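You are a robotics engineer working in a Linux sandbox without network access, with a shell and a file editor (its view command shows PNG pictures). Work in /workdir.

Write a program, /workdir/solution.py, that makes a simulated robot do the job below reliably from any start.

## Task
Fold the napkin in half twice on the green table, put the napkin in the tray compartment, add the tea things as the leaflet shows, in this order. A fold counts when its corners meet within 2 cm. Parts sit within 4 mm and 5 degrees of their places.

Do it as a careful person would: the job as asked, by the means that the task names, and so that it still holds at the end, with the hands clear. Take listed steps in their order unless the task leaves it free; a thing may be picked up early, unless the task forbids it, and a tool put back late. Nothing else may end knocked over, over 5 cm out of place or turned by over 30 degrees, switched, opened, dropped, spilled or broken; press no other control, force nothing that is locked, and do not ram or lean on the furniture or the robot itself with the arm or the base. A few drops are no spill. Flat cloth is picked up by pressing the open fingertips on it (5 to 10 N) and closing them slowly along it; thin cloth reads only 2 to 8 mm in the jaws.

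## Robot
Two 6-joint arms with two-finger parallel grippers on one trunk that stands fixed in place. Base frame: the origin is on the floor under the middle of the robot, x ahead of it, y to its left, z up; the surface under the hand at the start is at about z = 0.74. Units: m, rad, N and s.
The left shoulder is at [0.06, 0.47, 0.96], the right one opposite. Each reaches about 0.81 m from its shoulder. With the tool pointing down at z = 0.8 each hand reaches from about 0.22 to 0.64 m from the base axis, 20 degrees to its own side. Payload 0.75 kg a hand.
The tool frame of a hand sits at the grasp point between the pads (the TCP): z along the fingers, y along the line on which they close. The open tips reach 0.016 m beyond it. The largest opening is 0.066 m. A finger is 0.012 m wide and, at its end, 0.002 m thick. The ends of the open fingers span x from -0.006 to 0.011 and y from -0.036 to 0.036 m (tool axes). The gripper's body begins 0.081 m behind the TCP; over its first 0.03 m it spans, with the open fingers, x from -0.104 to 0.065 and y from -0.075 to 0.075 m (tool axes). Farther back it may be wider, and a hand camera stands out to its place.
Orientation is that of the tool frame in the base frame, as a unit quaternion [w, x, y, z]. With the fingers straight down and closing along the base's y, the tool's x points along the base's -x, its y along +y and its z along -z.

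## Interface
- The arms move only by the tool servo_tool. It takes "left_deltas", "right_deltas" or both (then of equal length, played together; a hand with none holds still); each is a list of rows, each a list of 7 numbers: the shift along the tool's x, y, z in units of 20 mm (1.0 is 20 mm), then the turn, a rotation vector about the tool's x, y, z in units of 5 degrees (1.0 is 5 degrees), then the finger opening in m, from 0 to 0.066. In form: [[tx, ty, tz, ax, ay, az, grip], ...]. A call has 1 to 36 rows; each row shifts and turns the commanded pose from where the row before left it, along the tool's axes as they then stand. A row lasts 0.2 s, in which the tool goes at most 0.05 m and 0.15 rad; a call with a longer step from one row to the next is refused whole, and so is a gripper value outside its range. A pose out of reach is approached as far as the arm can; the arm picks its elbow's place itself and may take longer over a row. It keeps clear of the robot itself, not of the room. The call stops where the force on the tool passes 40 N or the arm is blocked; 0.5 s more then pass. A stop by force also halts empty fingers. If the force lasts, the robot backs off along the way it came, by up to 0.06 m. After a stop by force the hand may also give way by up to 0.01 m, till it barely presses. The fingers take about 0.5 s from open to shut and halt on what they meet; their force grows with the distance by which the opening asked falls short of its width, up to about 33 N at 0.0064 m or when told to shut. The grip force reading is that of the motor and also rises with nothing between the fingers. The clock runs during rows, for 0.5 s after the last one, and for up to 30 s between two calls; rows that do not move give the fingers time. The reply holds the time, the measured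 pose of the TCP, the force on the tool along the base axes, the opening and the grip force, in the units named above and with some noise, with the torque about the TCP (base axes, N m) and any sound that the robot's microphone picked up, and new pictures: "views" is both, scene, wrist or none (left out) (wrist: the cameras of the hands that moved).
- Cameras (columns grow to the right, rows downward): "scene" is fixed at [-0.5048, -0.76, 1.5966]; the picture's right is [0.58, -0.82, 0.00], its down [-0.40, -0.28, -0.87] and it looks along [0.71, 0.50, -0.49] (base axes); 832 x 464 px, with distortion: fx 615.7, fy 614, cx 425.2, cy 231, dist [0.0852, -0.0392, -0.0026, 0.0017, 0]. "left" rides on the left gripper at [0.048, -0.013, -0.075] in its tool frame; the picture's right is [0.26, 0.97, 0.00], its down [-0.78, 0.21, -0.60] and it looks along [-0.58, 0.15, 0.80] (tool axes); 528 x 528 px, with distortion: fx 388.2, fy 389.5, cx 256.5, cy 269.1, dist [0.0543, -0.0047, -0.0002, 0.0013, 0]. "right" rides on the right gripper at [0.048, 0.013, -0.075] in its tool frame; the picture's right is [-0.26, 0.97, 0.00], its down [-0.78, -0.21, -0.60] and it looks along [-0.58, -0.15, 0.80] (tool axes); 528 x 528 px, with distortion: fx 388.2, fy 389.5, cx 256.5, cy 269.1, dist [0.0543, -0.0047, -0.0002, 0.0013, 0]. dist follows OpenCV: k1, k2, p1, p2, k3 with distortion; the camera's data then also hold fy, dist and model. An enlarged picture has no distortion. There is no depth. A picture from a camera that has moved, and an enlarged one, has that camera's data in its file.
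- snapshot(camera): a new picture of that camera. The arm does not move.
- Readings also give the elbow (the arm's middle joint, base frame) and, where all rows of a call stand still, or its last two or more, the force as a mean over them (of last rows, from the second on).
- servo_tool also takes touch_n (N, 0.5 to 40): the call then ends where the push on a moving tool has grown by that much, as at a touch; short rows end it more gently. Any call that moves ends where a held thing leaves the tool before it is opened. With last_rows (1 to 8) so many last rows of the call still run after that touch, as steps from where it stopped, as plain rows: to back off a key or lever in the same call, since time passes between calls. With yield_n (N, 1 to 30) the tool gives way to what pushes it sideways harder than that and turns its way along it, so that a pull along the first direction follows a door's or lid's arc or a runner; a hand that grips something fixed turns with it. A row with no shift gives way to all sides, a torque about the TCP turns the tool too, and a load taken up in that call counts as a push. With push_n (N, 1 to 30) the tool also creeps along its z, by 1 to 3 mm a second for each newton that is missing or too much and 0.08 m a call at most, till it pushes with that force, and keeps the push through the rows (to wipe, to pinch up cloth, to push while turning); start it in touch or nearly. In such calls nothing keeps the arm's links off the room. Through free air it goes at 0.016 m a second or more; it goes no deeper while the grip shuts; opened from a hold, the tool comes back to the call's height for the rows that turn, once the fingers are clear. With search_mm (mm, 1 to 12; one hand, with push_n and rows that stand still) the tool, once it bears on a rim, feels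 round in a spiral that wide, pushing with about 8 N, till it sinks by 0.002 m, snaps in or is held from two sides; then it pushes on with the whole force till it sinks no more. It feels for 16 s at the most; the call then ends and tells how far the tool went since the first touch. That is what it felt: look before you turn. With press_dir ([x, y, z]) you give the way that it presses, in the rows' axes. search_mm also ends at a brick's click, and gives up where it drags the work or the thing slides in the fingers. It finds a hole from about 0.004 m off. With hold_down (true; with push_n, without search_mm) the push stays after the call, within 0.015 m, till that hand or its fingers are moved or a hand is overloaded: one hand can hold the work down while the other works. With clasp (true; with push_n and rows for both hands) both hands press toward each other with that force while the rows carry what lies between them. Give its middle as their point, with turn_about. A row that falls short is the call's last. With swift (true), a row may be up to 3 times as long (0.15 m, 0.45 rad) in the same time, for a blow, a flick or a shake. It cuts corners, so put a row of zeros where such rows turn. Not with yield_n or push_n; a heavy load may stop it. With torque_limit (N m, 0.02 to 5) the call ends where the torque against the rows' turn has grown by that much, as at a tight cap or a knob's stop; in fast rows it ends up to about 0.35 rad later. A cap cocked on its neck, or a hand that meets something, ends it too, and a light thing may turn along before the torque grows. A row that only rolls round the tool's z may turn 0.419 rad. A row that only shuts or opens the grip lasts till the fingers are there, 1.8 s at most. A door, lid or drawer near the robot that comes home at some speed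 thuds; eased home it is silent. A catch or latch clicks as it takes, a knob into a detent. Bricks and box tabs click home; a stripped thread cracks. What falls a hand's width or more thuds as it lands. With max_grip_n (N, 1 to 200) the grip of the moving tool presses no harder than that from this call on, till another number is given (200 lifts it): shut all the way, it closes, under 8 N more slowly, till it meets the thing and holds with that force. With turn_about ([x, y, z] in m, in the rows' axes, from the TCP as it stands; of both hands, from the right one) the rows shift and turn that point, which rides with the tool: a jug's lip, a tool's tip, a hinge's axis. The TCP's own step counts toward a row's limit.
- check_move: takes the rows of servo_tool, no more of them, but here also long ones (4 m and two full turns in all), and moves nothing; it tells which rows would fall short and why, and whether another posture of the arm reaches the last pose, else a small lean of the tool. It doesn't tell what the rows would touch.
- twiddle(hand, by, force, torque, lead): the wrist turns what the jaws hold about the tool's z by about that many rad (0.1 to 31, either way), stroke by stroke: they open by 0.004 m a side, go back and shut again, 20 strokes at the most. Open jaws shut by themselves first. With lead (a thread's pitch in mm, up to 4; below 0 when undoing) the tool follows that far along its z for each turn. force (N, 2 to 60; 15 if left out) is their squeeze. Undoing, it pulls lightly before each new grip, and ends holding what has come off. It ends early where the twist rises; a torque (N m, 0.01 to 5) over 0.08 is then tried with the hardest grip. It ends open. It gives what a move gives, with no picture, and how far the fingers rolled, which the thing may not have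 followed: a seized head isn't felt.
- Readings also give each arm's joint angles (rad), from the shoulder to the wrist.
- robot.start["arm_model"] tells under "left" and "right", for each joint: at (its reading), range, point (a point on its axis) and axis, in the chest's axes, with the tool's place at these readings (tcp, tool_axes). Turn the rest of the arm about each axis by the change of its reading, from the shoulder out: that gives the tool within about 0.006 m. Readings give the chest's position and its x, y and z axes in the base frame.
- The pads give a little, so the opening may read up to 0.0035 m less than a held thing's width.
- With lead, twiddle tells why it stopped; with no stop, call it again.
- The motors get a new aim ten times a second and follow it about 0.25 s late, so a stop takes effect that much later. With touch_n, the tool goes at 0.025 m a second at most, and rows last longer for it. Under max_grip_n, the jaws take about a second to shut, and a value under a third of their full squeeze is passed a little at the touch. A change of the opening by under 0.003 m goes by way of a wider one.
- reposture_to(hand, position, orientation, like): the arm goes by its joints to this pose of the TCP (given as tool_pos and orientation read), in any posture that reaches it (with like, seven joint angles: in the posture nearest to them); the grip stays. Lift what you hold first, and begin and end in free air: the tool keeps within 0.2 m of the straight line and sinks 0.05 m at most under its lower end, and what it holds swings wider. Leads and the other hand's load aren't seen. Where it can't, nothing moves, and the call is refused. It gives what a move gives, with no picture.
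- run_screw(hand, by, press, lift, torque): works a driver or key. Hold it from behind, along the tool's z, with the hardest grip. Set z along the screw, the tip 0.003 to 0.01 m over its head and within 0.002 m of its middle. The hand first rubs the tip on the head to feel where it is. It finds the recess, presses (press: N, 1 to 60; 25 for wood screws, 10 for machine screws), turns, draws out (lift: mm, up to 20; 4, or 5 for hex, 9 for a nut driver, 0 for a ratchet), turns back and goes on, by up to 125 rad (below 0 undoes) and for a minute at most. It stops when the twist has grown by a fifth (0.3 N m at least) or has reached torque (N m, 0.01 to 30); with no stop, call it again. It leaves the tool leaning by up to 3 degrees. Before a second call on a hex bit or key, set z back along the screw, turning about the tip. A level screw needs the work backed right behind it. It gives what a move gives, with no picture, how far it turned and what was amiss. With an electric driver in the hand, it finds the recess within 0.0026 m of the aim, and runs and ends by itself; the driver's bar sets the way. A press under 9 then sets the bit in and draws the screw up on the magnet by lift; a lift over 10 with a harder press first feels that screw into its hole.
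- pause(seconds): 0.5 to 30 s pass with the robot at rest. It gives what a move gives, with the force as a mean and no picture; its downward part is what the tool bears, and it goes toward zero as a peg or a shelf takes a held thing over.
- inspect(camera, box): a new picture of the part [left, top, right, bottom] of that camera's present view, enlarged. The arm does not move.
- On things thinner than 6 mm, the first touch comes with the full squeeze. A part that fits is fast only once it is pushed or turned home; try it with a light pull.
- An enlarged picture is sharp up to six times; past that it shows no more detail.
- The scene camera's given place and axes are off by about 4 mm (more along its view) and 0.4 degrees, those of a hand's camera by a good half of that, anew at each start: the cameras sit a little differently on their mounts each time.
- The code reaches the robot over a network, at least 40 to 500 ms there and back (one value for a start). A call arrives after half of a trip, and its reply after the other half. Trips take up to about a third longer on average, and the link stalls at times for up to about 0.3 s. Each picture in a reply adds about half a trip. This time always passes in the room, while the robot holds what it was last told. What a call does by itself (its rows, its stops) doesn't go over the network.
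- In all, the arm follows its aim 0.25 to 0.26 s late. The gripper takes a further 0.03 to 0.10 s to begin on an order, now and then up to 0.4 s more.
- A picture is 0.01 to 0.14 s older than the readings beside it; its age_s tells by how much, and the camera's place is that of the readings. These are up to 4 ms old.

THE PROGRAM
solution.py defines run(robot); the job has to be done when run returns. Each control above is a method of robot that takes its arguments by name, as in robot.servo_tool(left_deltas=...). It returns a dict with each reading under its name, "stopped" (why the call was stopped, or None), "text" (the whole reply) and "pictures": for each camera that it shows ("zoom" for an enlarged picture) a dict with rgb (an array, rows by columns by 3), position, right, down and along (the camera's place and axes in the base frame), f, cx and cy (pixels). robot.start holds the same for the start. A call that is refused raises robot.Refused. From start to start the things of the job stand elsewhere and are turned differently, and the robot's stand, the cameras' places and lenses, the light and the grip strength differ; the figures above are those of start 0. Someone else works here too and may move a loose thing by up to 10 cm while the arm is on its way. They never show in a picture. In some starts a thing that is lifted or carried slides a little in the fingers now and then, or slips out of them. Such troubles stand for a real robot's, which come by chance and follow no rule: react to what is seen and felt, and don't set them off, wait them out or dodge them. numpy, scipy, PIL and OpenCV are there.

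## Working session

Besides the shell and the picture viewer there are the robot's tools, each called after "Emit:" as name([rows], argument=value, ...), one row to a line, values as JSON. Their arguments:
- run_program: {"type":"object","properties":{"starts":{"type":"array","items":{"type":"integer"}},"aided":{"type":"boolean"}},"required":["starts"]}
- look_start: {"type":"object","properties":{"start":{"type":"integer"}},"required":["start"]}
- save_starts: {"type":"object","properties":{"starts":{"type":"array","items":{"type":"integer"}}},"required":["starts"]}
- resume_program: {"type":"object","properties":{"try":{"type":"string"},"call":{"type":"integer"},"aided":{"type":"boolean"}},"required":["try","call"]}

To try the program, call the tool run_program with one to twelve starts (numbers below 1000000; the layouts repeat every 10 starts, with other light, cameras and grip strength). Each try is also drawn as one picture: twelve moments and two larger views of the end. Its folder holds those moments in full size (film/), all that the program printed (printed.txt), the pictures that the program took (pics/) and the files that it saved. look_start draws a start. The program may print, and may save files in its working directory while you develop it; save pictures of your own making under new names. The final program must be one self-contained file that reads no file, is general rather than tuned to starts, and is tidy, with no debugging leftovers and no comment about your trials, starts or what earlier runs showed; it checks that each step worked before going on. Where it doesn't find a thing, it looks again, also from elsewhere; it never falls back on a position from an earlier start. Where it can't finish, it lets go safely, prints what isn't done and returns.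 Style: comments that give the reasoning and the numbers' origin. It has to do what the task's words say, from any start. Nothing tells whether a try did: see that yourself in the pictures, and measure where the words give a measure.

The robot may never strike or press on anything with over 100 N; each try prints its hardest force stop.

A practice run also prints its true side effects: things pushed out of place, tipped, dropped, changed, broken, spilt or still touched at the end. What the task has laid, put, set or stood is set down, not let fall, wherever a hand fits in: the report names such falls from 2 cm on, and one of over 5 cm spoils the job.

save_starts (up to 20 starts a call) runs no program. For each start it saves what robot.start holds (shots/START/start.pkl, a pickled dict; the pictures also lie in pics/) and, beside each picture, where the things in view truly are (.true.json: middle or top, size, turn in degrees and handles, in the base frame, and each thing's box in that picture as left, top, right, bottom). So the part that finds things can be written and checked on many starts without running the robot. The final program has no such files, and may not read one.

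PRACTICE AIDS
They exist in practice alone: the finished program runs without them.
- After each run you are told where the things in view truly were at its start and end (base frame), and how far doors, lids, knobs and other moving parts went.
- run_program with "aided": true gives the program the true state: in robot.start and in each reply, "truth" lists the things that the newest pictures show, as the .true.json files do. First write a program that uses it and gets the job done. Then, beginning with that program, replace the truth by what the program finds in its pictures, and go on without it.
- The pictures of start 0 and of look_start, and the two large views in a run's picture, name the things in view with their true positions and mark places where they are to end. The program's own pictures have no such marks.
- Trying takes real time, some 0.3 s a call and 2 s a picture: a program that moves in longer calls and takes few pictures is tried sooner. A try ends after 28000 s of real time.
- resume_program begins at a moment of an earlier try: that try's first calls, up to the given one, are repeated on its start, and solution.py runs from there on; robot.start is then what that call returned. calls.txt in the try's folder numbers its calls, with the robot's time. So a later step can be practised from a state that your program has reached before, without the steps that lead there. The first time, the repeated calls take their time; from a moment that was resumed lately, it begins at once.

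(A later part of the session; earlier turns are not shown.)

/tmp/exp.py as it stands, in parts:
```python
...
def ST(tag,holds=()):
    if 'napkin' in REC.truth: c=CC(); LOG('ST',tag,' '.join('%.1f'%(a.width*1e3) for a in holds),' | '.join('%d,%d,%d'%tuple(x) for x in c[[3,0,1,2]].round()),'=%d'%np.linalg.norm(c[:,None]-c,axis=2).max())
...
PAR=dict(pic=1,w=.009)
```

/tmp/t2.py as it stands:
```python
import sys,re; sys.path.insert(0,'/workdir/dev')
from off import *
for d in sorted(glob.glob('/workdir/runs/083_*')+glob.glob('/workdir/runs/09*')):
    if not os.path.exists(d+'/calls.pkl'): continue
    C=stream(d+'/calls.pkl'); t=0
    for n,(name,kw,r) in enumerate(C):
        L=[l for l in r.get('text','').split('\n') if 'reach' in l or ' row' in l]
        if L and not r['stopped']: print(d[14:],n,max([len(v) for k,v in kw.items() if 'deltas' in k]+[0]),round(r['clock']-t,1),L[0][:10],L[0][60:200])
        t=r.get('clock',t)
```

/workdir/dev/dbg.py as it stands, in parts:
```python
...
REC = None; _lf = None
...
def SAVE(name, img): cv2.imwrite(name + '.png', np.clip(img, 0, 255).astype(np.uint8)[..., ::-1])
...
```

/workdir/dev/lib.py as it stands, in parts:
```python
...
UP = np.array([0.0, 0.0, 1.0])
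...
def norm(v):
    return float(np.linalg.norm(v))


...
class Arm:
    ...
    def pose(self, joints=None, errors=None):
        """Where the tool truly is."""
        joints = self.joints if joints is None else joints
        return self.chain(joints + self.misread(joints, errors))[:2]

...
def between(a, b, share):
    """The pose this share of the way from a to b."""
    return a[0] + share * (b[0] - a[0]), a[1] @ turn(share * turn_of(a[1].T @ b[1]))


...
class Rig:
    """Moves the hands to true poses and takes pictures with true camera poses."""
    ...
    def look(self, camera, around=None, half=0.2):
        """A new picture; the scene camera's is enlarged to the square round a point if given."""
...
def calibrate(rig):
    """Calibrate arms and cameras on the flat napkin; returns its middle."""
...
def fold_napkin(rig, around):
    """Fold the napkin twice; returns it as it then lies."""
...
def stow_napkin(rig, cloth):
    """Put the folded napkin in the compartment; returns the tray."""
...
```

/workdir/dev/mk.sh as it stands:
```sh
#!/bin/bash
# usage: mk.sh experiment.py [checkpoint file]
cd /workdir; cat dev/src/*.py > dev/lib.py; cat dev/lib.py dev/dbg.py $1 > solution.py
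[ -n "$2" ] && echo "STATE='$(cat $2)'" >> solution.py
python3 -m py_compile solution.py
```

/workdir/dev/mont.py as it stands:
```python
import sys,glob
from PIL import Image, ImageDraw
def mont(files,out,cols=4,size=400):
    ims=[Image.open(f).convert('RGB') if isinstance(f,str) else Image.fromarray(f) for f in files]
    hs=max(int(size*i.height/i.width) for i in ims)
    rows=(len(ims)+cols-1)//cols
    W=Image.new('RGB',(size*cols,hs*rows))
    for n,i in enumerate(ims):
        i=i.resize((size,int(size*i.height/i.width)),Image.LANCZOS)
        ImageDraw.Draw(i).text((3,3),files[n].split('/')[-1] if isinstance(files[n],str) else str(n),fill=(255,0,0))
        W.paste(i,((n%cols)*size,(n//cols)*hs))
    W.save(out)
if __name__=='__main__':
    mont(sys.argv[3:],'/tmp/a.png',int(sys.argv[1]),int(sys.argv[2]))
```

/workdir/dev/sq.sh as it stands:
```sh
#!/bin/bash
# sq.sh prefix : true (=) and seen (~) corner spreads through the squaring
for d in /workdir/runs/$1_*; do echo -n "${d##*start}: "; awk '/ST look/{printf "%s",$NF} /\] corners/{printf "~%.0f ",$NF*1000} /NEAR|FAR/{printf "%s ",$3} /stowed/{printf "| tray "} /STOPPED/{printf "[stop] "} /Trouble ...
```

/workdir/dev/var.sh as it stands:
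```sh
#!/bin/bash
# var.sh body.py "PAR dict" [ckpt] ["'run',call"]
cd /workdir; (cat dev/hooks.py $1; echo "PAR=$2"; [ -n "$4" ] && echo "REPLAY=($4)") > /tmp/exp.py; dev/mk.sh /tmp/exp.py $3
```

Emit:
run_program(starts=[108,68,58,56,45,46,42,43,148,69,55,63], aided=true)

```text
start 108: the program ran to its end; ended at 242 s after 128 calls; force stops 0; side effects: none; picture: runs/083_start108/film.png
truly, at the start (base frame, m): napkin middle [0.524, 0.04, 0.74], its own corners [[0.356, 0.191, 0.74], [0.373, -0.128, 0.74], [0.692, -0.111, 0.74], [0.675, 0.208, 0.74]], 100% lying open; green table top [0.664, 0.0, 0.74], turned -90.0 degrees; tray compartment top [0.468, -0.315, 0.746], turned -90.0 degrees; pink tea beaker middle [0.713, 0.335, 0.785], turned -111.0 degrees; steel tea strainer middle [0.618, 0.33, 0.773], turned -75.0 degrees; panda lid middle [0.39, 0.447, 0.759], turned -68.0 degrees; green tea caddy middle [0.643, 0.245, 0.771], turned -85.0 degrees; yellow sugar pot middle [0.53, 0.33, 0.766], turned -115.0 degrees; yellow sugar lid middle [0.438, 0.332, 0.755], turned -86.0 degrees
truly, at the end (base frame, m): napkin middle [0.46, -0.308, 0.751], its own corners [[0.517, -0.227, 0.746], [0.515, -0.231, 0.746], [0.518, -0.232, 0.746], [0.516, -0.233, 0.75]], 20% lying open; green table top [0.664, 0.0, 0.74], turned -90.0 degrees; tray compartment top [0.468, -0.315, 0.746], turned -90.0 degrees; pink tea beaker middle [0.713, 0.335, 0.785], turned -111.0 degrees; steel tea strainer middle [0.618, 0.33, 0.773], turned -75.0 degrees; panda lid middle [0.39, 0.447, 0.759], turned -68.0 degrees; green tea caddy middle [0.643, 0.245, 0.771], turned -85.0 degrees; yellow sugar pot middle [0.53, 0.33, 0.766], turned -115.0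 degrees; yellow sugar lid middle [0.438, 0.332, 0.755], turned -86.0 degrees; bamboo tea tray middle [0.516, -0.315, 0.752], turned -90.0 degrees

start 68: the program ran to its end; ended at 228 s after 113 calls; force stops 0; side effects: none; picture: runs/083_start68/film.png
truly, at the start (base frame, m): napkin middle [0.524, 0.04, 0.74], its own corners [[0.356, 0.191, 0.74], [0.373, -0.128, 0.74], [0.692, -0.112, 0.74], [0.675, 0.208, 0.74]], 100% lying open; green table top [0.664, 0.0, 0.74], turned -90.0 degrees; tray compartment top [0.468, -0.315, 0.746], turned -90.0 degrees; pink tea beaker middle [0.713, 0.334, 0.785], turned -111.0 degrees; steel tea strainer middle [0.618, 0.33, 0.773], turned -75.0 degrees; panda lid middle [0.391, 0.447, 0.759], turned -68.0 degrees; green tea caddy middle [0.643, 0.245, 0.771], turned -85.0 degrees; yellow sugar pot middle [0.53, 0.33, 0.766], turned -115.0 degrees; yellow sugar lid middle [0.438, 0.332, 0.755], turned -86.0 degrees; bamboo tea tray middle [0.516, -0.315, 0.752], turned -90.0 degrees; pink sticker tin middle [0.434, 1.035, 0.748], turned -6.0 degrees
truly, at the end (base frame, m): napkin middle [0.452, -0.321, 0.75], its own corners [[0.514, -0.229, 0.746], [0.51, -0.244, 0.747], [0.511, -0.243, 0.746], [0.519, -0.237, 0.748]], 21% lying open; green table top [0.664, 0.0, 0.74], turned -90.0 degrees; tray compartment top [0.468, -0.315, 0.746], turned -90.0 degrees; pink tea beaker middle [0.713, 0.334, 0.785], turned -111.0 degrees; steel tea strainer middle [0.618, 0.33, 0.773], turned -75.0 degrees; panda lid middle [0.391, 0.447, 0.759], turned -68.0 degrees; green tea caddy middle [0.643, 0.245, 0.771], turned -85.0 degrees; yellow sugar pot middle [0.53, 0.33, 0.766], turned -115.0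 degrees; yellow sugar lid middle [0.438, 0.332, 0.755], turned -86.0 degrees; bamboo tea tray middle [0.516, -0.315, 0.752], turned -90.0 degrees

start 58: the program ran to its end; ended at 219 s after 126 calls; force stops 0; side effects: none; picture: runs/083_start58/film.png
truly, at the start (base frame, m): napkin middle [0.524, 0.04, 0.74], its own corners [[0.356, 0.191, 0.74], [0.373, -0.128, 0.74], [0.692, -0.112, 0.74], [0.675, 0.208, 0.74]], 100% lying open; green table top [0.664, 0.0, 0.74], turned -90.0 degrees; tray compartment top [0.468, -0.315, 0.746], turned -90.0 degrees; pink tea beaker middle [0.713, 0.334, 0.785], turned -111.0 degrees; steel tea strainer middle [0.618, 0.33, 0.773], turned -75.0 degrees; panda lid middle [0.391, 0.447, 0.759], turned -68.0 degrees; green tea caddy middle [0.643, 0.245, 0.771], turned -85.0 degrees; yellow sugar pot middle [0.53, 0.33, 0.766], turned -115.0 degrees; yellow sugar lid middle [0.438, 0.332, 0.755], turned -86.0 degrees; bamboo tea tray middle [0.516, -0.315, 0.752], turned -90.0 degrees; pink sticker tin middle [0.434, 1.035, 0.748], turned -6.0 degrees
truly, at the end (base frame, m): napkin middle [0.464, -0.31, 0.75], its own corners [[0.514, -0.227, 0.747], [0.518, -0.232, 0.746], [0.518, -0.232, 0.746], [0.512, -0.231, 0.748]], 19% lying open; green table top [0.664, 0.0, 0.74], turned -90.0 degrees; tray compartment top [0.468, -0.315, 0.746], turned -90.0 degrees; pink tea beaker middle [0.713, 0.334, 0.785], turned -111.0 degrees; steel tea strainer middle [0.618, 0.33, 0.773], turned -75.0 degrees; panda lid middle [0.391, 0.447, 0.759], turned -68.0 degrees; green tea caddy middle [0.643, 0.245, 0.771], turned -85.0 degrees; yellow sugar pot middle [0.53, 0.33, 0.766], turned -115.0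 degrees; yellow sugar lid middle [0.438, 0.332, 0.755], turned -86.0 degrees; bamboo tea tray middle [0.516, -0.315, 0.752], turned -90.0 degrees

start 56: the program ran to its end; ended at 186 s after 102 calls; force stops 0; side effects: none; picture: runs/083_start56/film.png
truly, at the start (base frame, m): napkin middle [0.474, 0.04, 0.74], its own corners [[0.306, 0.191, 0.74], [0.323, -0.128, 0.74], [0.642, -0.112, 0.74], [0.625, 0.208, 0.74]], 100% lying open; green table top [0.614, 0.0, 0.74], turned -90.0 degrees; tray compartment top [0.418, -0.315, 0.746], turned -90.0 degrees; pink tea beaker middle [0.613, 0.382, 0.785], turned -85.0 degrees; steel tea strainer middle [0.499, 0.394, 0.773], turned -53.0 degrees; panda lid middle [0.314, 0.399, 0.759], turned -66.0 degrees; green tea caddy middle [0.637, 0.272, 0.771], turned -109.0 degrees; yellow sugar pot middle [0.549, 0.305, 0.766], turned -92.0 degrees; yellow sugar lid middle [0.319, 0.262, 0.755], turned -98.0 degrees; pink sticker tin middle [0.384, 1.035, 0.748], turned -6.0 degrees; bamboo tea tray middle [0.466, -0.315, 0.752], turned -90.0 degrees
truly, at the end (base frame, m): napkin middle [0.412, -0.319, 0.749], its own corners [[0.481, -0.233, 0.747], [0.481, -0.24, 0.747], [0.472, -0.237, 0.746], [0.48, -0.239, 0.747]], 22% lying open; green table top [0.614, 0.0, 0.74], turned -90.0 degrees; tray compartment top [0.418, -0.315, 0.746], turned -90.0 degrees; pink tea beaker middle [0.613, 0.382, 0.785], turned -85.0 degrees; steel tea strainer middle [0.499, 0.394, 0.773], turned -53.0 degrees; panda lid middle [0.314, 0.399, 0.759], turned -66.0 degrees; green tea caddy middle [0.637, 0.272, 0.771], turned -109.0 degrees; yellow sugar pot middle [0.549, 0.305, 0.766], turned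 -92.0 degrees; yellow sugar lid middle [0.319, 0.262, 0.755], turned -98.0 degrees; bamboo tea tray middle [0.466, -0.315, 0.752], turned -90.0 degrees

start 45: the program ran to its end; ended at 259 s after 117 calls; force stops 0; side effects: none; picture: runs/083_start45/film.png
truly, at the start (base frame, m): napkin middle [0.474, 0.04, 0.74], its own corners [[0.306, 0.191, 0.74], [0.323, -0.128, 0.74], [0.642, -0.111, 0.74], [0.625, 0.208, 0.74]], 100% lying open; green table top [0.614, 0.0, 0.74], turned -90.0 degrees; tray compartment top [0.418, -0.315, 0.746], turned -90.0 degrees; pink tea beaker middle [0.688, 0.424, 0.785], turned -65.0 degrees; steel tea strainer middle [0.447, 0.383, 0.773], turned -95.0 degrees; panda lid middle [0.341, 0.453, 0.759], turned -100.0 degrees; green tea caddy middle [0.634, 0.325, 0.771], turned -69.0 degrees; yellow sugar pot middle [0.551, 0.292, 0.766], turned -106.0 degrees; yellow sugar lid middle [0.313, 0.313, 0.755], turned -55.0 degrees; bamboo tea tray middle [0.466, -0.315, 0.752], turned -90.0 degrees
truly, at the end (base frame, m): napkin middle [0.413, -0.317, 0.749], its own corners [[0.473, -0.228, 0.747], [0.471, -0.233, 0.747], [0.47, -0.232, 0.746], [0.478, -0.237, 0.748]], 21% lying open; green table top [0.614, 0.0, 0.74], turned -90.0 degrees; tray compartment top [0.418, -0.315, 0.746], turned -90.0 degrees; pink tea beaker middle [0.688, 0.424, 0.785], turned -65.0 degrees; steel tea strainer middle [0.447, 0.383, 0.773], turned -95.0 degrees; panda lid middle [0.341, 0.453, 0.759], turned -100.0 degrees; green tea caddy middle [0.634, 0.325, 0.771], turned -69.0 degrees; yellow sugar pot middle [0.551, 0.292, 0.766], turned -106.0 degrees; yellow sugar lid middle [0.313, 0.313, 0.755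], turned -55.0 degrees; bamboo tea tray middle [0.466, -0.315, 0.752], turned -90.0 degrees
The ends of the first fold may lie apart: the napkin's corners are not seen to meet.

start 46: the program ran to its end; ended at 220 s after 102 calls; force stops 0; side effects: none; picture: runs/083_start46/film.png
truly, at the start (base frame, m): napkin middle [0.474, 0.04, 0.74], its own corners [[0.306, 0.191, 0.74], [0.323, -0.128, 0.74], [0.642, -0.112, 0.74], [0.625, 0.208, 0.74]], 100% lying open; green table top [0.614, 0.0, 0.74], turned -90.0 degrees; tray compartment top [0.418, -0.315, 0.746], turned -90.0 degrees; pink tea beaker middle [0.613, 0.382, 0.785], turned -85.0 degrees; steel tea strainer middle [0.499, 0.394, 0.773], turned -53.0 degrees; panda lid middle [0.314, 0.399, 0.759], turned -66.0 degrees; green tea caddy middle [0.637, 0.272, 0.771], turned -109.0 degrees; yellow sugar pot middle [0.549, 0.305, 0.766], turned -92.0 degrees; yellow sugar lid middle [0.319, 0.262, 0.755], turned -98.0 degrees; bamboo tea tray middle [0.466, -0.315, 0.752], turned -90.0 degrees
truly, at the end (base frame, m): napkin middle [0.409, -0.315, 0.749], its own corners [[0.479, -0.234, 0.747], [0.471, -0.231, 0.747], [0.476, -0.236, 0.746], [0.469, -0.237, 0.748]], 21% lying open; green table top [0.614, 0.0, 0.74], turned -90.0 degrees; tray compartment top [0.418, -0.315, 0.746], turned -90.0 degrees; pink tea beaker middle [0.613, 0.382, 0.785], turned -85.0 degrees; steel tea strainer middle [0.499, 0.394, 0.773], turned -53.0 degrees; panda lid middle [0.314, 0.399, 0.759], turned -66.0 degrees; green tea caddy middle [0.637, 0.272, 0.771], turned -109.0 degrees; yellow sugar lid middle [0.319, 0.262, 0.755], turned -98.0 degrees; bamboo tea tray middle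 [0.466, -0.315, 0.752], turned -90.0 degrees

start 42: the program ran to its end; ended at 249 s after 140 calls; force stops 0; side effects: none; picture: runs/083_start42/film.png
truly, at the start (base frame, m): napkin middle [0.474, 0.04, 0.74], its own corners [[0.306, 0.191, 0.74], [0.323, -0.128, 0.74], [0.642, -0.111, 0.74], [0.625, 0.208, 0.74]], 100% lying open; green table top [0.614, 0.0, 0.74], turned -90.0 degrees; tray compartment top [0.418, -0.315, 0.746], turned -90.0 degrees; pink tea beaker middle [0.648, 0.398, 0.785], turned -102.0 degrees; steel tea strainer middle [0.431, 0.388, 0.773], turned -56.0 degrees; panda lid middle [0.322, 0.419, 0.759], turned -69.0 degrees; green tea caddy middle [0.679, 0.177, 0.771], turned -85.0 degrees; yellow sugar pot middle [0.558, 0.32, 0.766], turned -127.0 degrees; yellow sugar lid middle [0.328, 0.297, 0.755], turned -123.0 degrees; pink sticker tin middle [0.384, 1.035, 0.748], turned -6.0 degrees
truly, at the end (base frame, m): napkin middle [0.407, -0.31, 0.753], its own corners [[0.477, -0.254, 0.747], [0.476, -0.245, 0.746], [0.483, -0.246, 0.746], [0.478, -0.258, 0.756]], 16% lying open; green table top [0.614, 0.0, 0.74], turned -90.0 degrees; tray compartment top [0.418, -0.315, 0.746], turned -90.0 degrees; pink tea beaker middle [0.648, 0.398, 0.785], turned -102.0 degrees; steel tea strainer middle [0.431, 0.388, 0.773], turned -56.0 degrees; green tea caddy middle [0.679, 0.177, 0.771], turned -85.0 degrees; yellow sugar pot middle [0.558, 0.32, 0.766], turned -127.0 degrees; yellow sugar lid middle [0.328, 0.297, 0.755], turned -123.0 degrees; bamboo tea tray middle [0.466, -0.315, 0.752], turned -90.0 degrees

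start 43: the program ran to its end; ended at 184 s after 98 calls; force stops 0; side effects: none; picture: runs/083_start43/film.png
truly, at the start (base frame, m): napkin middle [0.474, 0.04, 0.74], its own corners [[0.306, 0.191, 0.74], [0.323, -0.128, 0.74], [0.642, -0.112, 0.74], [0.625, 0.208, 0.74]], 100% lying open; green table top [0.614, 0.0, 0.74], turned -90.0 degrees; tray compartment top [0.418, -0.315, 0.746], turned -90.0 degrees; pink tea beaker middle [0.556, 0.407, 0.785], turned -96.0 degrees; steel tea strainer middle [0.455, 0.405, 0.773], turned -81.0 degrees; panda lid middle [0.361, 0.439, 0.759], turned -78.0 degrees; green tea caddy middle [0.702, 0.286, 0.771], turned -100.0 degrees; yellow sugar pot middle [0.455, 0.327, 0.766], turned -74.0 degrees; yellow sugar lid middle [0.329, 0.306, 0.755], turned -61.0 degrees
truly, at the end (base frame, m): napkin middle [0.407, -0.322, 0.751], its own corners [[0.461, -0.234, 0.747], [0.453, -0.229, 0.747], [0.461, -0.233, 0.746], [0.458, -0.238, 0.748]], 21% lying open; green table top [0.614, 0.0, 0.74], turned -90.0 degrees; tray compartment top [0.418, -0.315, 0.746], turned -90.0 degrees; pink tea beaker middle [0.556, 0.407, 0.785], turned -96.0 degrees; steel tea strainer middle [0.455, 0.405, 0.773], turned -81.0 degrees; panda lid middle [0.361, 0.439, 0.759], turned -78.0 degrees; yellow sugar pot middle [0.455, 0.327, 0.766], turned -74.0 degrees; yellow sugar lid middle [0.329, 0.306, 0.755], turned -61.0 degrees; bamboo tea tray middle [0.466, -0.315, 0.752], turned -90.0 degrees

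start 148: the program ran to its end; ended at 236 s after 116 calls; force stops 0; side effects: none; picture: runs/083_start148/film.png
truly, at the start (base frame, m): napkin middle [0.524, 0.04, 0.74], its own corners [[0.356, 0.191, 0.74], [0.373, -0.128, 0.74], [0.692, -0.112, 0.74], [0.675, 0.208, 0.74]], 100% lying open; green table top [0.664, 0.0, 0.74], turned -90.0 degrees; tray compartment top [0.468, -0.315, 0.746], turned -90.0 degrees; pink tea beaker middle [0.713, 0.334, 0.785], turned -111.0 degrees; steel tea strainer middle [0.618, 0.33, 0.773], turned -75.0 degrees; panda lid middle [0.391, 0.447, 0.759], turned -68.0 degrees; green tea caddy middle [0.643, 0.245, 0.771], turned -85.0 degrees; yellow sugar pot middle [0.53, 0.33, 0.766], turned -115.0 degrees; yellow sugar lid middle [0.438, 0.332, 0.755], turned -86.0 degrees
truly, at the end (base frame, m): napkin middle [0.454, -0.313, 0.751], its own corners [[0.504, -0.23, 0.748], [0.494, -0.225, 0.746], [0.503, -0.228, 0.746], [0.508, -0.24, 0.748]], 20% lying open; tray compartment top [0.468, -0.315, 0.746], turned -90.0 degrees; pink tea beaker middle [0.713, 0.334, 0.785], turned -111.0 degrees; steel tea strainer middle [0.618, 0.33, 0.773], turned -75.0 degrees; green tea caddy middle [0.643, 0.245, 0.771], turned -85.0 degrees; yellow sugar pot middle [0.53, 0.33, 0.766], turned -115.0 degrees; yellow sugar lid middle [0.438, 0.332, 0.755], turned -86.0 degrees; bamboo tea tray middle [0.516, -0.315, 0.752], turned -90.0 degrees

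start 69: the program ran to its end; ended at 262 s after 158 calls; force stops 0; side effects: none; picture: runs/083_start69/film.png
truly, at the start (base frame, m): napkin middle [0.474, 0.04, 0.74], its own corners [[0.306, 0.191, 0.74], [0.323, -0.128, 0.74], [0.642, -0.111, 0.74], [0.625, 0.208, 0.74]], 100% lying open; green table top [0.614, 0.0, 0.74], turned -90.0 degrees; tray compartment top [0.418, -0.315, 0.746], turned -90.0 degrees; pink tea beaker middle [0.563, 0.424, 0.785], turned -96.0 degrees; steel tea strainer middle [0.457, 0.449, 0.773], turned -102.0 degrees; panda lid middle [0.45, 0.297, 0.759], turned -70.0 degrees; green tea caddy middle [0.674, 0.174, 0.771], turned -107.0 degrees; yellow sugar pot middle [0.568, 0.339, 0.766], turned -99.0 degrees; yellow sugar lid middle [0.317, 0.316, 0.755], turned -110.0 degrees; bamboo tea tray middle [0.466, -0.315, 0.752], turned -90.0 degrees
truly, at the end (base frame, m): napkin middle [0.406, -0.301, 0.751], its own corners [[0.46, -0.221, 0.746], [0.459, -0.227, 0.747], [0.464, -0.225, 0.747], [0.448, -0.225, 0.747]], 18% lying open; green table top [0.614, 0.0, 0.74], turned -90.0 degrees; tray compartment top [0.42, -0.31, 0.746], turned -91.0 degrees; pink tea beaker middle [0.563, 0.424, 0.785], turned -96.0 degrees; steel tea strainer middle [0.457, 0.449, 0.773], turned -102.0 degrees; panda lid middle [0.45, 0.297, 0.759], turned -70.0 degrees; green tea caddy middle [0.674, 0.174, 0.771], turned -107.0 degrees; yellow sugar lid middle [0.317, 0.316, 0.755], turned -110.0 degrees; bamboo tea tray middle [0.468, -0.311, 0.752], turned -91.0 degrees

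start 55: the program ran to its end; ended at 218 s after 126 calls; force stops 0; side effects: none; picture: runs/083_start55/film.png
truly, at the start (base frame, m): napkin middle [0.474, 0.04, 0.74], its own corners [[0.306, 0.191, 0.74], [0.323, -0.128, 0.74], [0.642, -0.111, 0.74], [0.625, 0.208, 0.74]], 100% lying open; green table top [0.614, 0.0, 0.74], turned -90.0 degrees; tray compartment top [0.418, -0.315, 0.746], turned -90.0 degrees; pink tea beaker middle [0.688, 0.424, 0.785], turned -65.0 degrees; steel tea strainer middle [0.447, 0.383, 0.773], turned -95.0 degrees; panda lid middle [0.341, 0.453, 0.759], turned -100.0 degrees; green tea caddy middle [0.634, 0.325, 0.771], turned -69.0 degrees; yellow sugar pot middle [0.551, 0.292, 0.766], turned -106.0 degrees; yellow sugar lid middle [0.313, 0.313, 0.755], turned -55.0 degrees; bamboo tea tray middle [0.466, -0.315, 0.752], turned -90.0 degrees; pink sticker tin middle [0.384, 1.035, 0.748], turned -6.0 degrees
truly, at the end (base frame, m): napkin middle [0.407, -0.304, 0.751], its own corners [[0.463, -0.225, 0.75], [0.461, -0.226, 0.746], [0.463, -0.228, 0.746], [0.458, -0.235, 0.749]], 20% lying open; green table top [0.614, 0.0, 0.74], turned -90.0 degrees; tray compartment top [0.418, -0.315, 0.746], turned -90.0 degrees; pink tea beaker middle [0.688, 0.424, 0.785], turned -65.0 degrees; steel tea strainer middle [0.447, 0.383, 0.773], turned -95.0 degrees; panda lid middle [0.341, 0.453, 0.759], turned -100.0 degrees; green tea caddy middle [0.634, 0.325, 0.771], turned -69.0 degrees; yellow sugar pot middle [0.551, 0.292, 0.766], turned -106.0 degrees; yellow sugar lid middle [0.313, 0.313, 0.755], turned -55.0 degrees; bamboo tea tray middle [0.466, -0.315, 0.752], turned -90.0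 degrees

start 63: the program ran to its end; ended at 242 s after 101 calls; force stops 0; side effects: none; picture: runs/083_start63/film.png
truly, at the start (base frame, m): napkin middle [0.474, 0.04, 0.74], its own corners [[0.306, 0.191, 0.74], [0.323, -0.128, 0.74], [0.642, -0.112, 0.74], [0.625, 0.208, 0.74]], 100% lying open; green table top [0.614, 0.0, 0.74], turned -90.0 degrees; tray compartment top [0.418, -0.315, 0.746], turned -90.0 degrees; pink tea beaker middle [0.556, 0.407, 0.785], turned -96.0 degrees; steel tea strainer middle [0.455, 0.405, 0.773], turned -81.0 degrees; panda lid middle [0.361, 0.439, 0.759], turned -78.0 degrees; green tea caddy middle [0.702, 0.286, 0.771], turned -100.0 degrees; yellow sugar pot middle [0.455, 0.327, 0.766], turned -74.0 degrees; yellow sugar lid middle [0.329, 0.306, 0.755], turned -61.0 degrees; bamboo tea tray middle [0.466, -0.315, 0.752], turned -90.0 degrees
truly, at the end (base frame, m): napkin middle [0.413, -0.318, 0.749], its own corners [[0.473, -0.23, 0.748], [0.48, -0.237, 0.747], [0.479, -0.239, 0.746], [0.472, -0.235, 0.748]], 21% lying open; tray compartment top [0.418, -0.315, 0.746], turned -90.0 degrees; pink tea beaker middle [0.556, 0.407, 0.785], turned -96.0 degrees; steel tea strainer middle [0.455, 0.405, 0.773], turned -81.0 degrees; panda lid middle [0.361, 0.439, 0.759], turned -78.0 degrees; green tea caddy middle [0.702, 0.286, 0.771], turned -100.0 degrees; yellow sugar pot middle [0.455, 0.327, 0.766], turned -74.0 degrees; yellow sugar lid middle [0.329, 0.306, 0.755], turned -61.0 degrees; bamboo tea tray middle [0.466, -0.315, 0.752], turned -90.0 degrees
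```

```bash
cd /workdir; dev/sq.sh 083; grep  "STOPP\|Error\|Trouble" runs/083*/log.txt | cut -c1-170; cd runs; L=""; for d in 083_*; do L="$L $(ls $d/s*tray.png 2>/dev/null| tail -2)"; done; python3 ../dev/mont.py 8 240 $L; sed -i 's#06\[0-9\]_\*#083_*#; s#/07\*#/09*#' /tmp/t2.py; python3 /tmp/t2.py
```

```text
108: =10~2 | tray NEAR =12~14 =15~2 FAR =15~16 =7~6 
148: =23~25 =10~12 | tray NEAR =20~0 FAR =20~12 
42: =15~16 =14~10 | tray NEAR =23~29 =17~11 =16~6 FAR =16~8 
43: =12~14 | tray NEAR =10~2 FAR =10~10 
45: =7~2 | tray NEAR =10=10=10=10=10FAR =10~5 
46: =11~11 | tray NEAR =10~1 FAR =10~10 
55: =19~22 =5~9 | tray NEAR =18~2 FAR =18~17 =11~3 
56: =10~2 | tray NEAR =9~1 FAR =9~2 
58: =14~15 | tray NEAR =14~17 =16~2 FAR =16~18 =6~8 
63: =12~12 | tray NEAR =11~1 FAR =11~11 
68: =16~11 | tray NEAR =15~14 =15~3 FAR =15~8 
69: =15~17 =8~9 | tray NEAR =11~25 =22~34 =26~2 FAR =26~20 =16~8 
```

View /tmp/a.png

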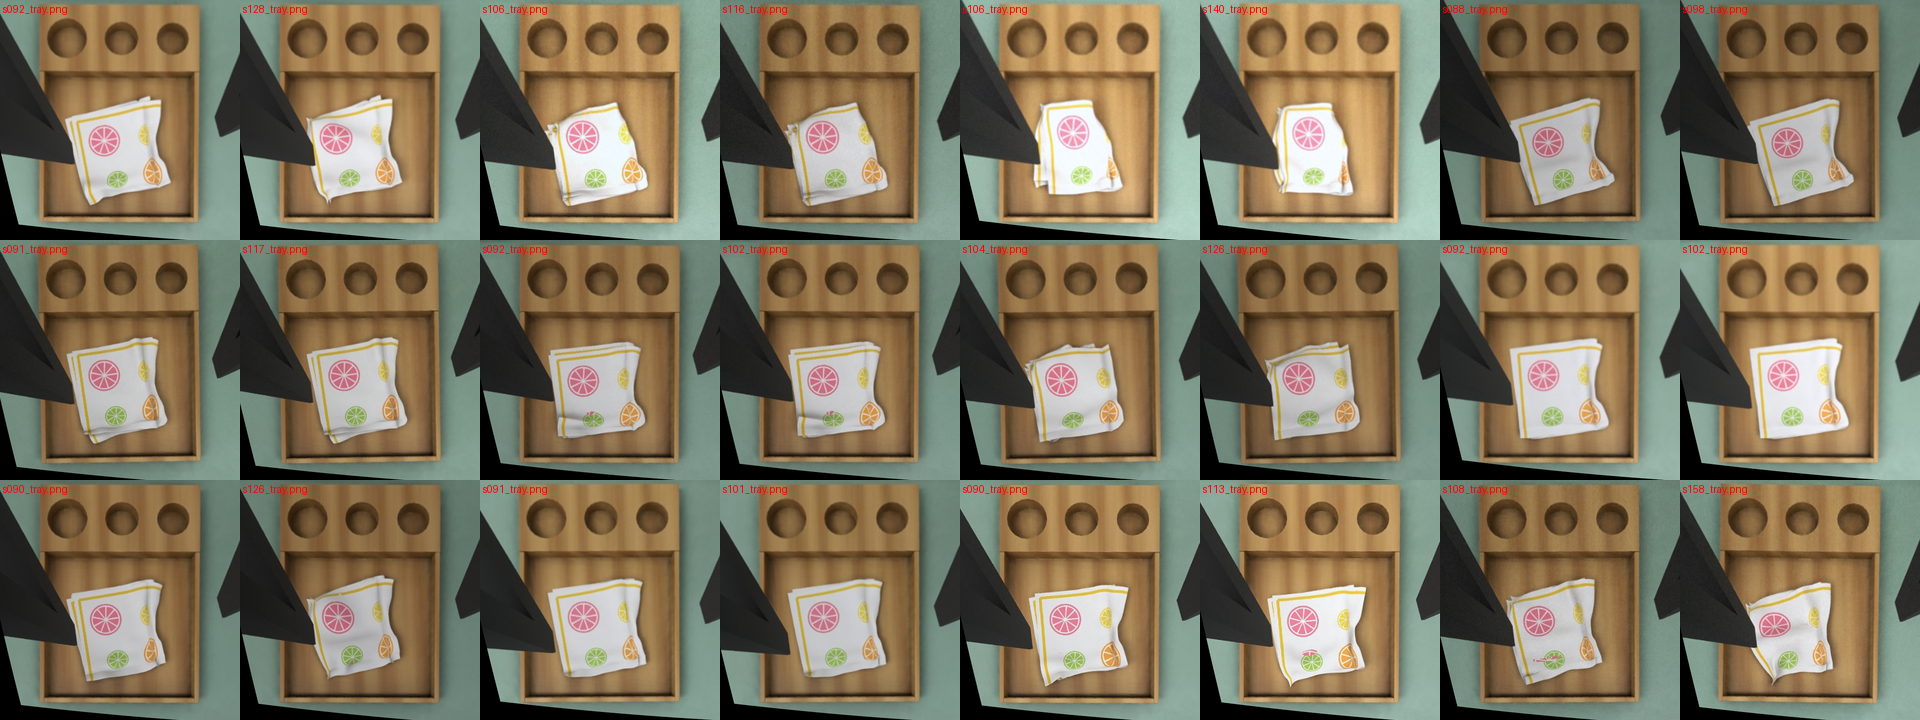

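```bash
cd /workdir/runs; python3 ../dev/mont.py 8 240 083_start69/s1[1-4]*_k*.png $(ls 083_start45/s*_k.png | sed -n 2,3p) 083_start42/s*cloth.png 083_start42/s1*_k*.png 083_start148/s*cloth.png; grep -h "cloth\|edge\|pinch\|down\|stowed" 083_start42/log.txt 083_start148/log.txt | cut -c1-120 | grep -v "^\[[2-5]"
```

```text
[60 106s] pinch [(0.0021, 10.9), (0.0021, 19.1)]
[62 117s] down [(0.0021, 9.7), (0.0021, 18.9)]
[68 128s] cloth [ 0.3768 -0.0185  0.741 ] -2.075 0.1543 0.1479 0.93 2
[94 173s] edge 0.0063
[101 183s] pinch [(0.0024, 14.7)]
[102 189s] down 0.0021 14.4
[106 196s] stowed [0.0008 0.0071 0.    ] 4.0142 0.1548 0.1452 0.8217 2
[60 130s] down [(0.002, 10.7), (0.002, 18.6)]
[66 143s] cloth [ 0.3992 -0.0208  0.7411] 4.0856 0.1519 0.1547 0.9192 2
[92 189s] edge 0.0034
[101 203s] pinch [(0.0019, 9.6)]
[102 209s] down 0.0019 10.8
[106 216s] stowed [-0.0094  0.0054  0.    ] 12.9946 0.1522 0.1442 0.9072 2
```

View /tmp/a.png

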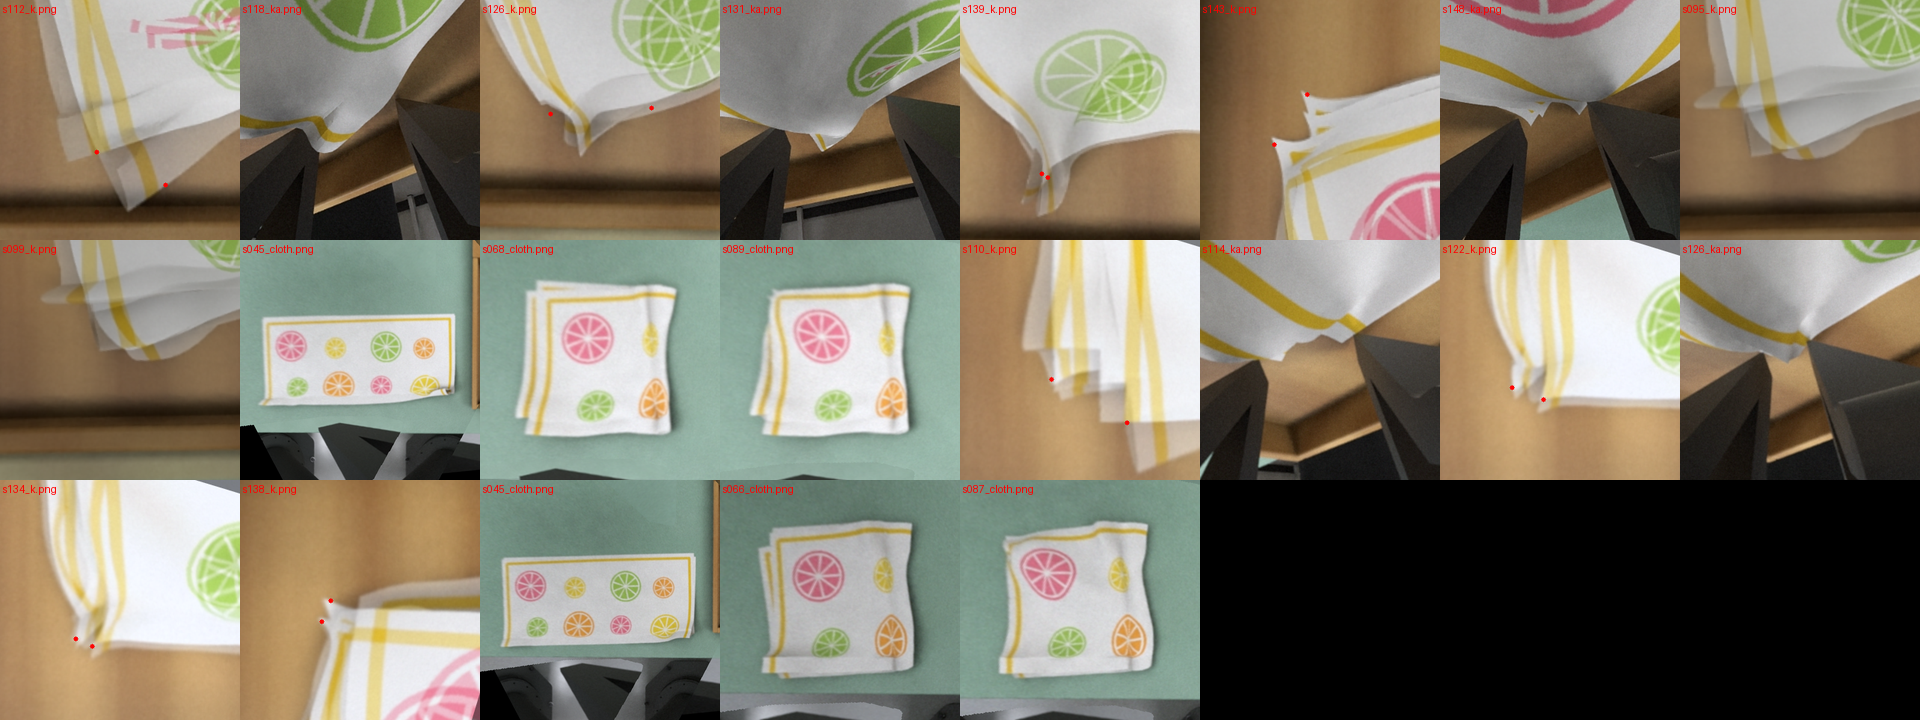

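```bash
cd /workdir/dev; cat > e38b.py <<'E'
_sq=square_corners
_go=Rig.go
class Done(Exception): pass
def go(rig,paths,speed=.15,final=None,**o):
    fr=_sys._getframe(1)
    if fr.f_code.co_name=='draw_napkin' and speed==.07:
        L=fr.f_locals; arm=rig.right
        if PAR.get('st'): paths={arm:[L['held'](L['grip']+s*L['way']+h*UP,r) for s,h,r in PAR['st']]}
        way=[arm.pose(arm.goal)]+paths[arm]
        for a,b in zip(way,way[1:]):
            n=max(1,round(norm(b[0]-a[0])/.04))
            for k in range(1,n+1):
                _go(rig,{arm:[between(a,b,k/n)]},speed); v=rig.look('right'); SAVE('s%03d_r'%REC.n,v.rgb); ST('%s'%(arm.pose()[0]*1e3).round(),[arm])
                if PAR.get('scene'): SAVE('s%03d_s'%REC.n,rig.look('scene',arm.pose()[0]+[0,.03,-.02],.1).rgb)
        return
    return _go(rig,paths,speed,final,**o)
Rig.go=go
def square_corners(rig,cloth,aside=45,within=.015):
    if aside>90: raise Done()
    return _sq(rig,cloth,aside,within)
def main(robot):
    rig=Rig(robot); m=calibrate(rig)
    c=fold_napkin(rig,m)
    try: stow_napkin(rig,c)
    except Done: ST('end')
E
cd ..; dev/var.sh dev/e38b.py "dict(pic=1,scene=1)" "" "'083_start42',101"
```

```text
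(no output)
```

Emit:
resume_program(try="083_start42", call=101, aided=true)

```text
start 42: the program ran to its end; ended at 222 s after 31 calls; force stops 0; side effects: none; picture: runs/084_start42/film.png
truly, at the start (base frame, m): napkin middle [0.474, 0.04, 0.74], its own corners [[0.306, 0.191, 0.74], [0.323, -0.128, 0.74], [0.642, -0.111, 0.74], [0.625, 0.208, 0.74]], 100% lying open; green table top [0.614, 0.0, 0.74], turned -90.0 degrees; tray compartment top [0.418, -0.315, 0.746], turned -90.0 degrees; pink tea beaker middle [0.648, 0.398, 0.785], turned -102.0 degrees; steel tea strainer middle [0.431, 0.388, 0.773], turned -56.0 degrees; panda lid middle [0.322, 0.419, 0.759], turned -69.0 degrees; green tea caddy middle [0.679, 0.177, 0.771], turned -85.0 degrees; yellow sugar pot middle [0.558, 0.32, 0.766], turned -127.0 degrees; yellow sugar lid middle [0.328, 0.297, 0.755], turned -123.0 degrees; pink sticker tin middle [0.384, 1.035, 0.748], turned -6.0 degrees
truly, at the end (base frame, m): napkin middle [0.411, -0.317, 0.753], its own corners [[0.476, -0.252, 0.75], [0.48, -0.245, 0.746], [0.487, -0.247, 0.746], [0.476, -0.258, 0.76]], 18% lying open; green table top [0.614, 0.0, 0.74], turned -90.0 degrees; tray compartment top [0.418, -0.315, 0.746], turned -90.0 degrees; pink tea beaker middle [0.648, 0.398, 0.785], turned -102.0 degrees; steel tea strainer middle [0.431, 0.388, 0.773], turned -56.0 degrees; green tea caddy middle [0.679, 0.177, 0.771], turned -85.0 degrees; yellow sugar pot middle [0.558, 0.32, 0.766], turned -127.0 degrees; bamboo tea tray middle [0.466, -0.315, 0.752], turned -90.0 degrees
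```

```bash
cd /workdir/runs; grep -h "ST \|stowed" 084*/log.txt | tail -11; python3 ../dev/mont.py 8 240 084*/s1*_r.png 084*/s1*_s.png 084*/s1*tray.png 084*/s09*tray.png
```

```text
[103 202s] ST [373. -86. 780.] 2.4 439,26,4 | 441,34,1 | 442,41,0 | 451,37,0 =16
[106 204s] ST [ 375. -121.  787.] 2.4 436,-7,4 | 437,2,1 | 437,9,0 | 446,6,0 =16
[109 205s] ST [ 381. -154.  795.] 2.4 437,-41,4 | 437,-32,1 | 437,-24,0 | 446,-28,0 =17
[112 207s] ST [ 386. -194.  795.] 2.4 439,-78,7 | 438,-69,3 | 438,-61,0 | 447,-64,0 =18
[115 208s] ST [ 390. -232.  794.] 2.4 458,-123,19 | 457,-121,6 | 460,-115,0 | 469,-120,0 =22
[118 210s] ST [ 394. -271.  793.] 2.4 466,-163,20 | 463,-158,9 | 464,-154,0 | 473,-157,0 =22
[121 212s] ST [ 399. -310.  794.] 2.4 458,-193,30 | 456,-186,25 | 459,-178,24 | 469,-182,25 =16
[124 213s] ST [ 404. -347.  794.] 2.4 467,-232,14 | 466,-226,7 | 469,-219,6 | 478,-222,6 =16
[127 215s] ST [ 406. -371.  768.] 2.4 476,-259,22 | 476,-252,12 | 479,-246,6 | 486,-247,6 =22
[132 221s] stowed [-0.001   0.0073  0.    ] 5.7106 0.1557 0.144 0.8376 2
[132 221s] ST end  476,-258,20 | 476,-252,10 | 480,-245,6 | 487,-247,6 =20
```

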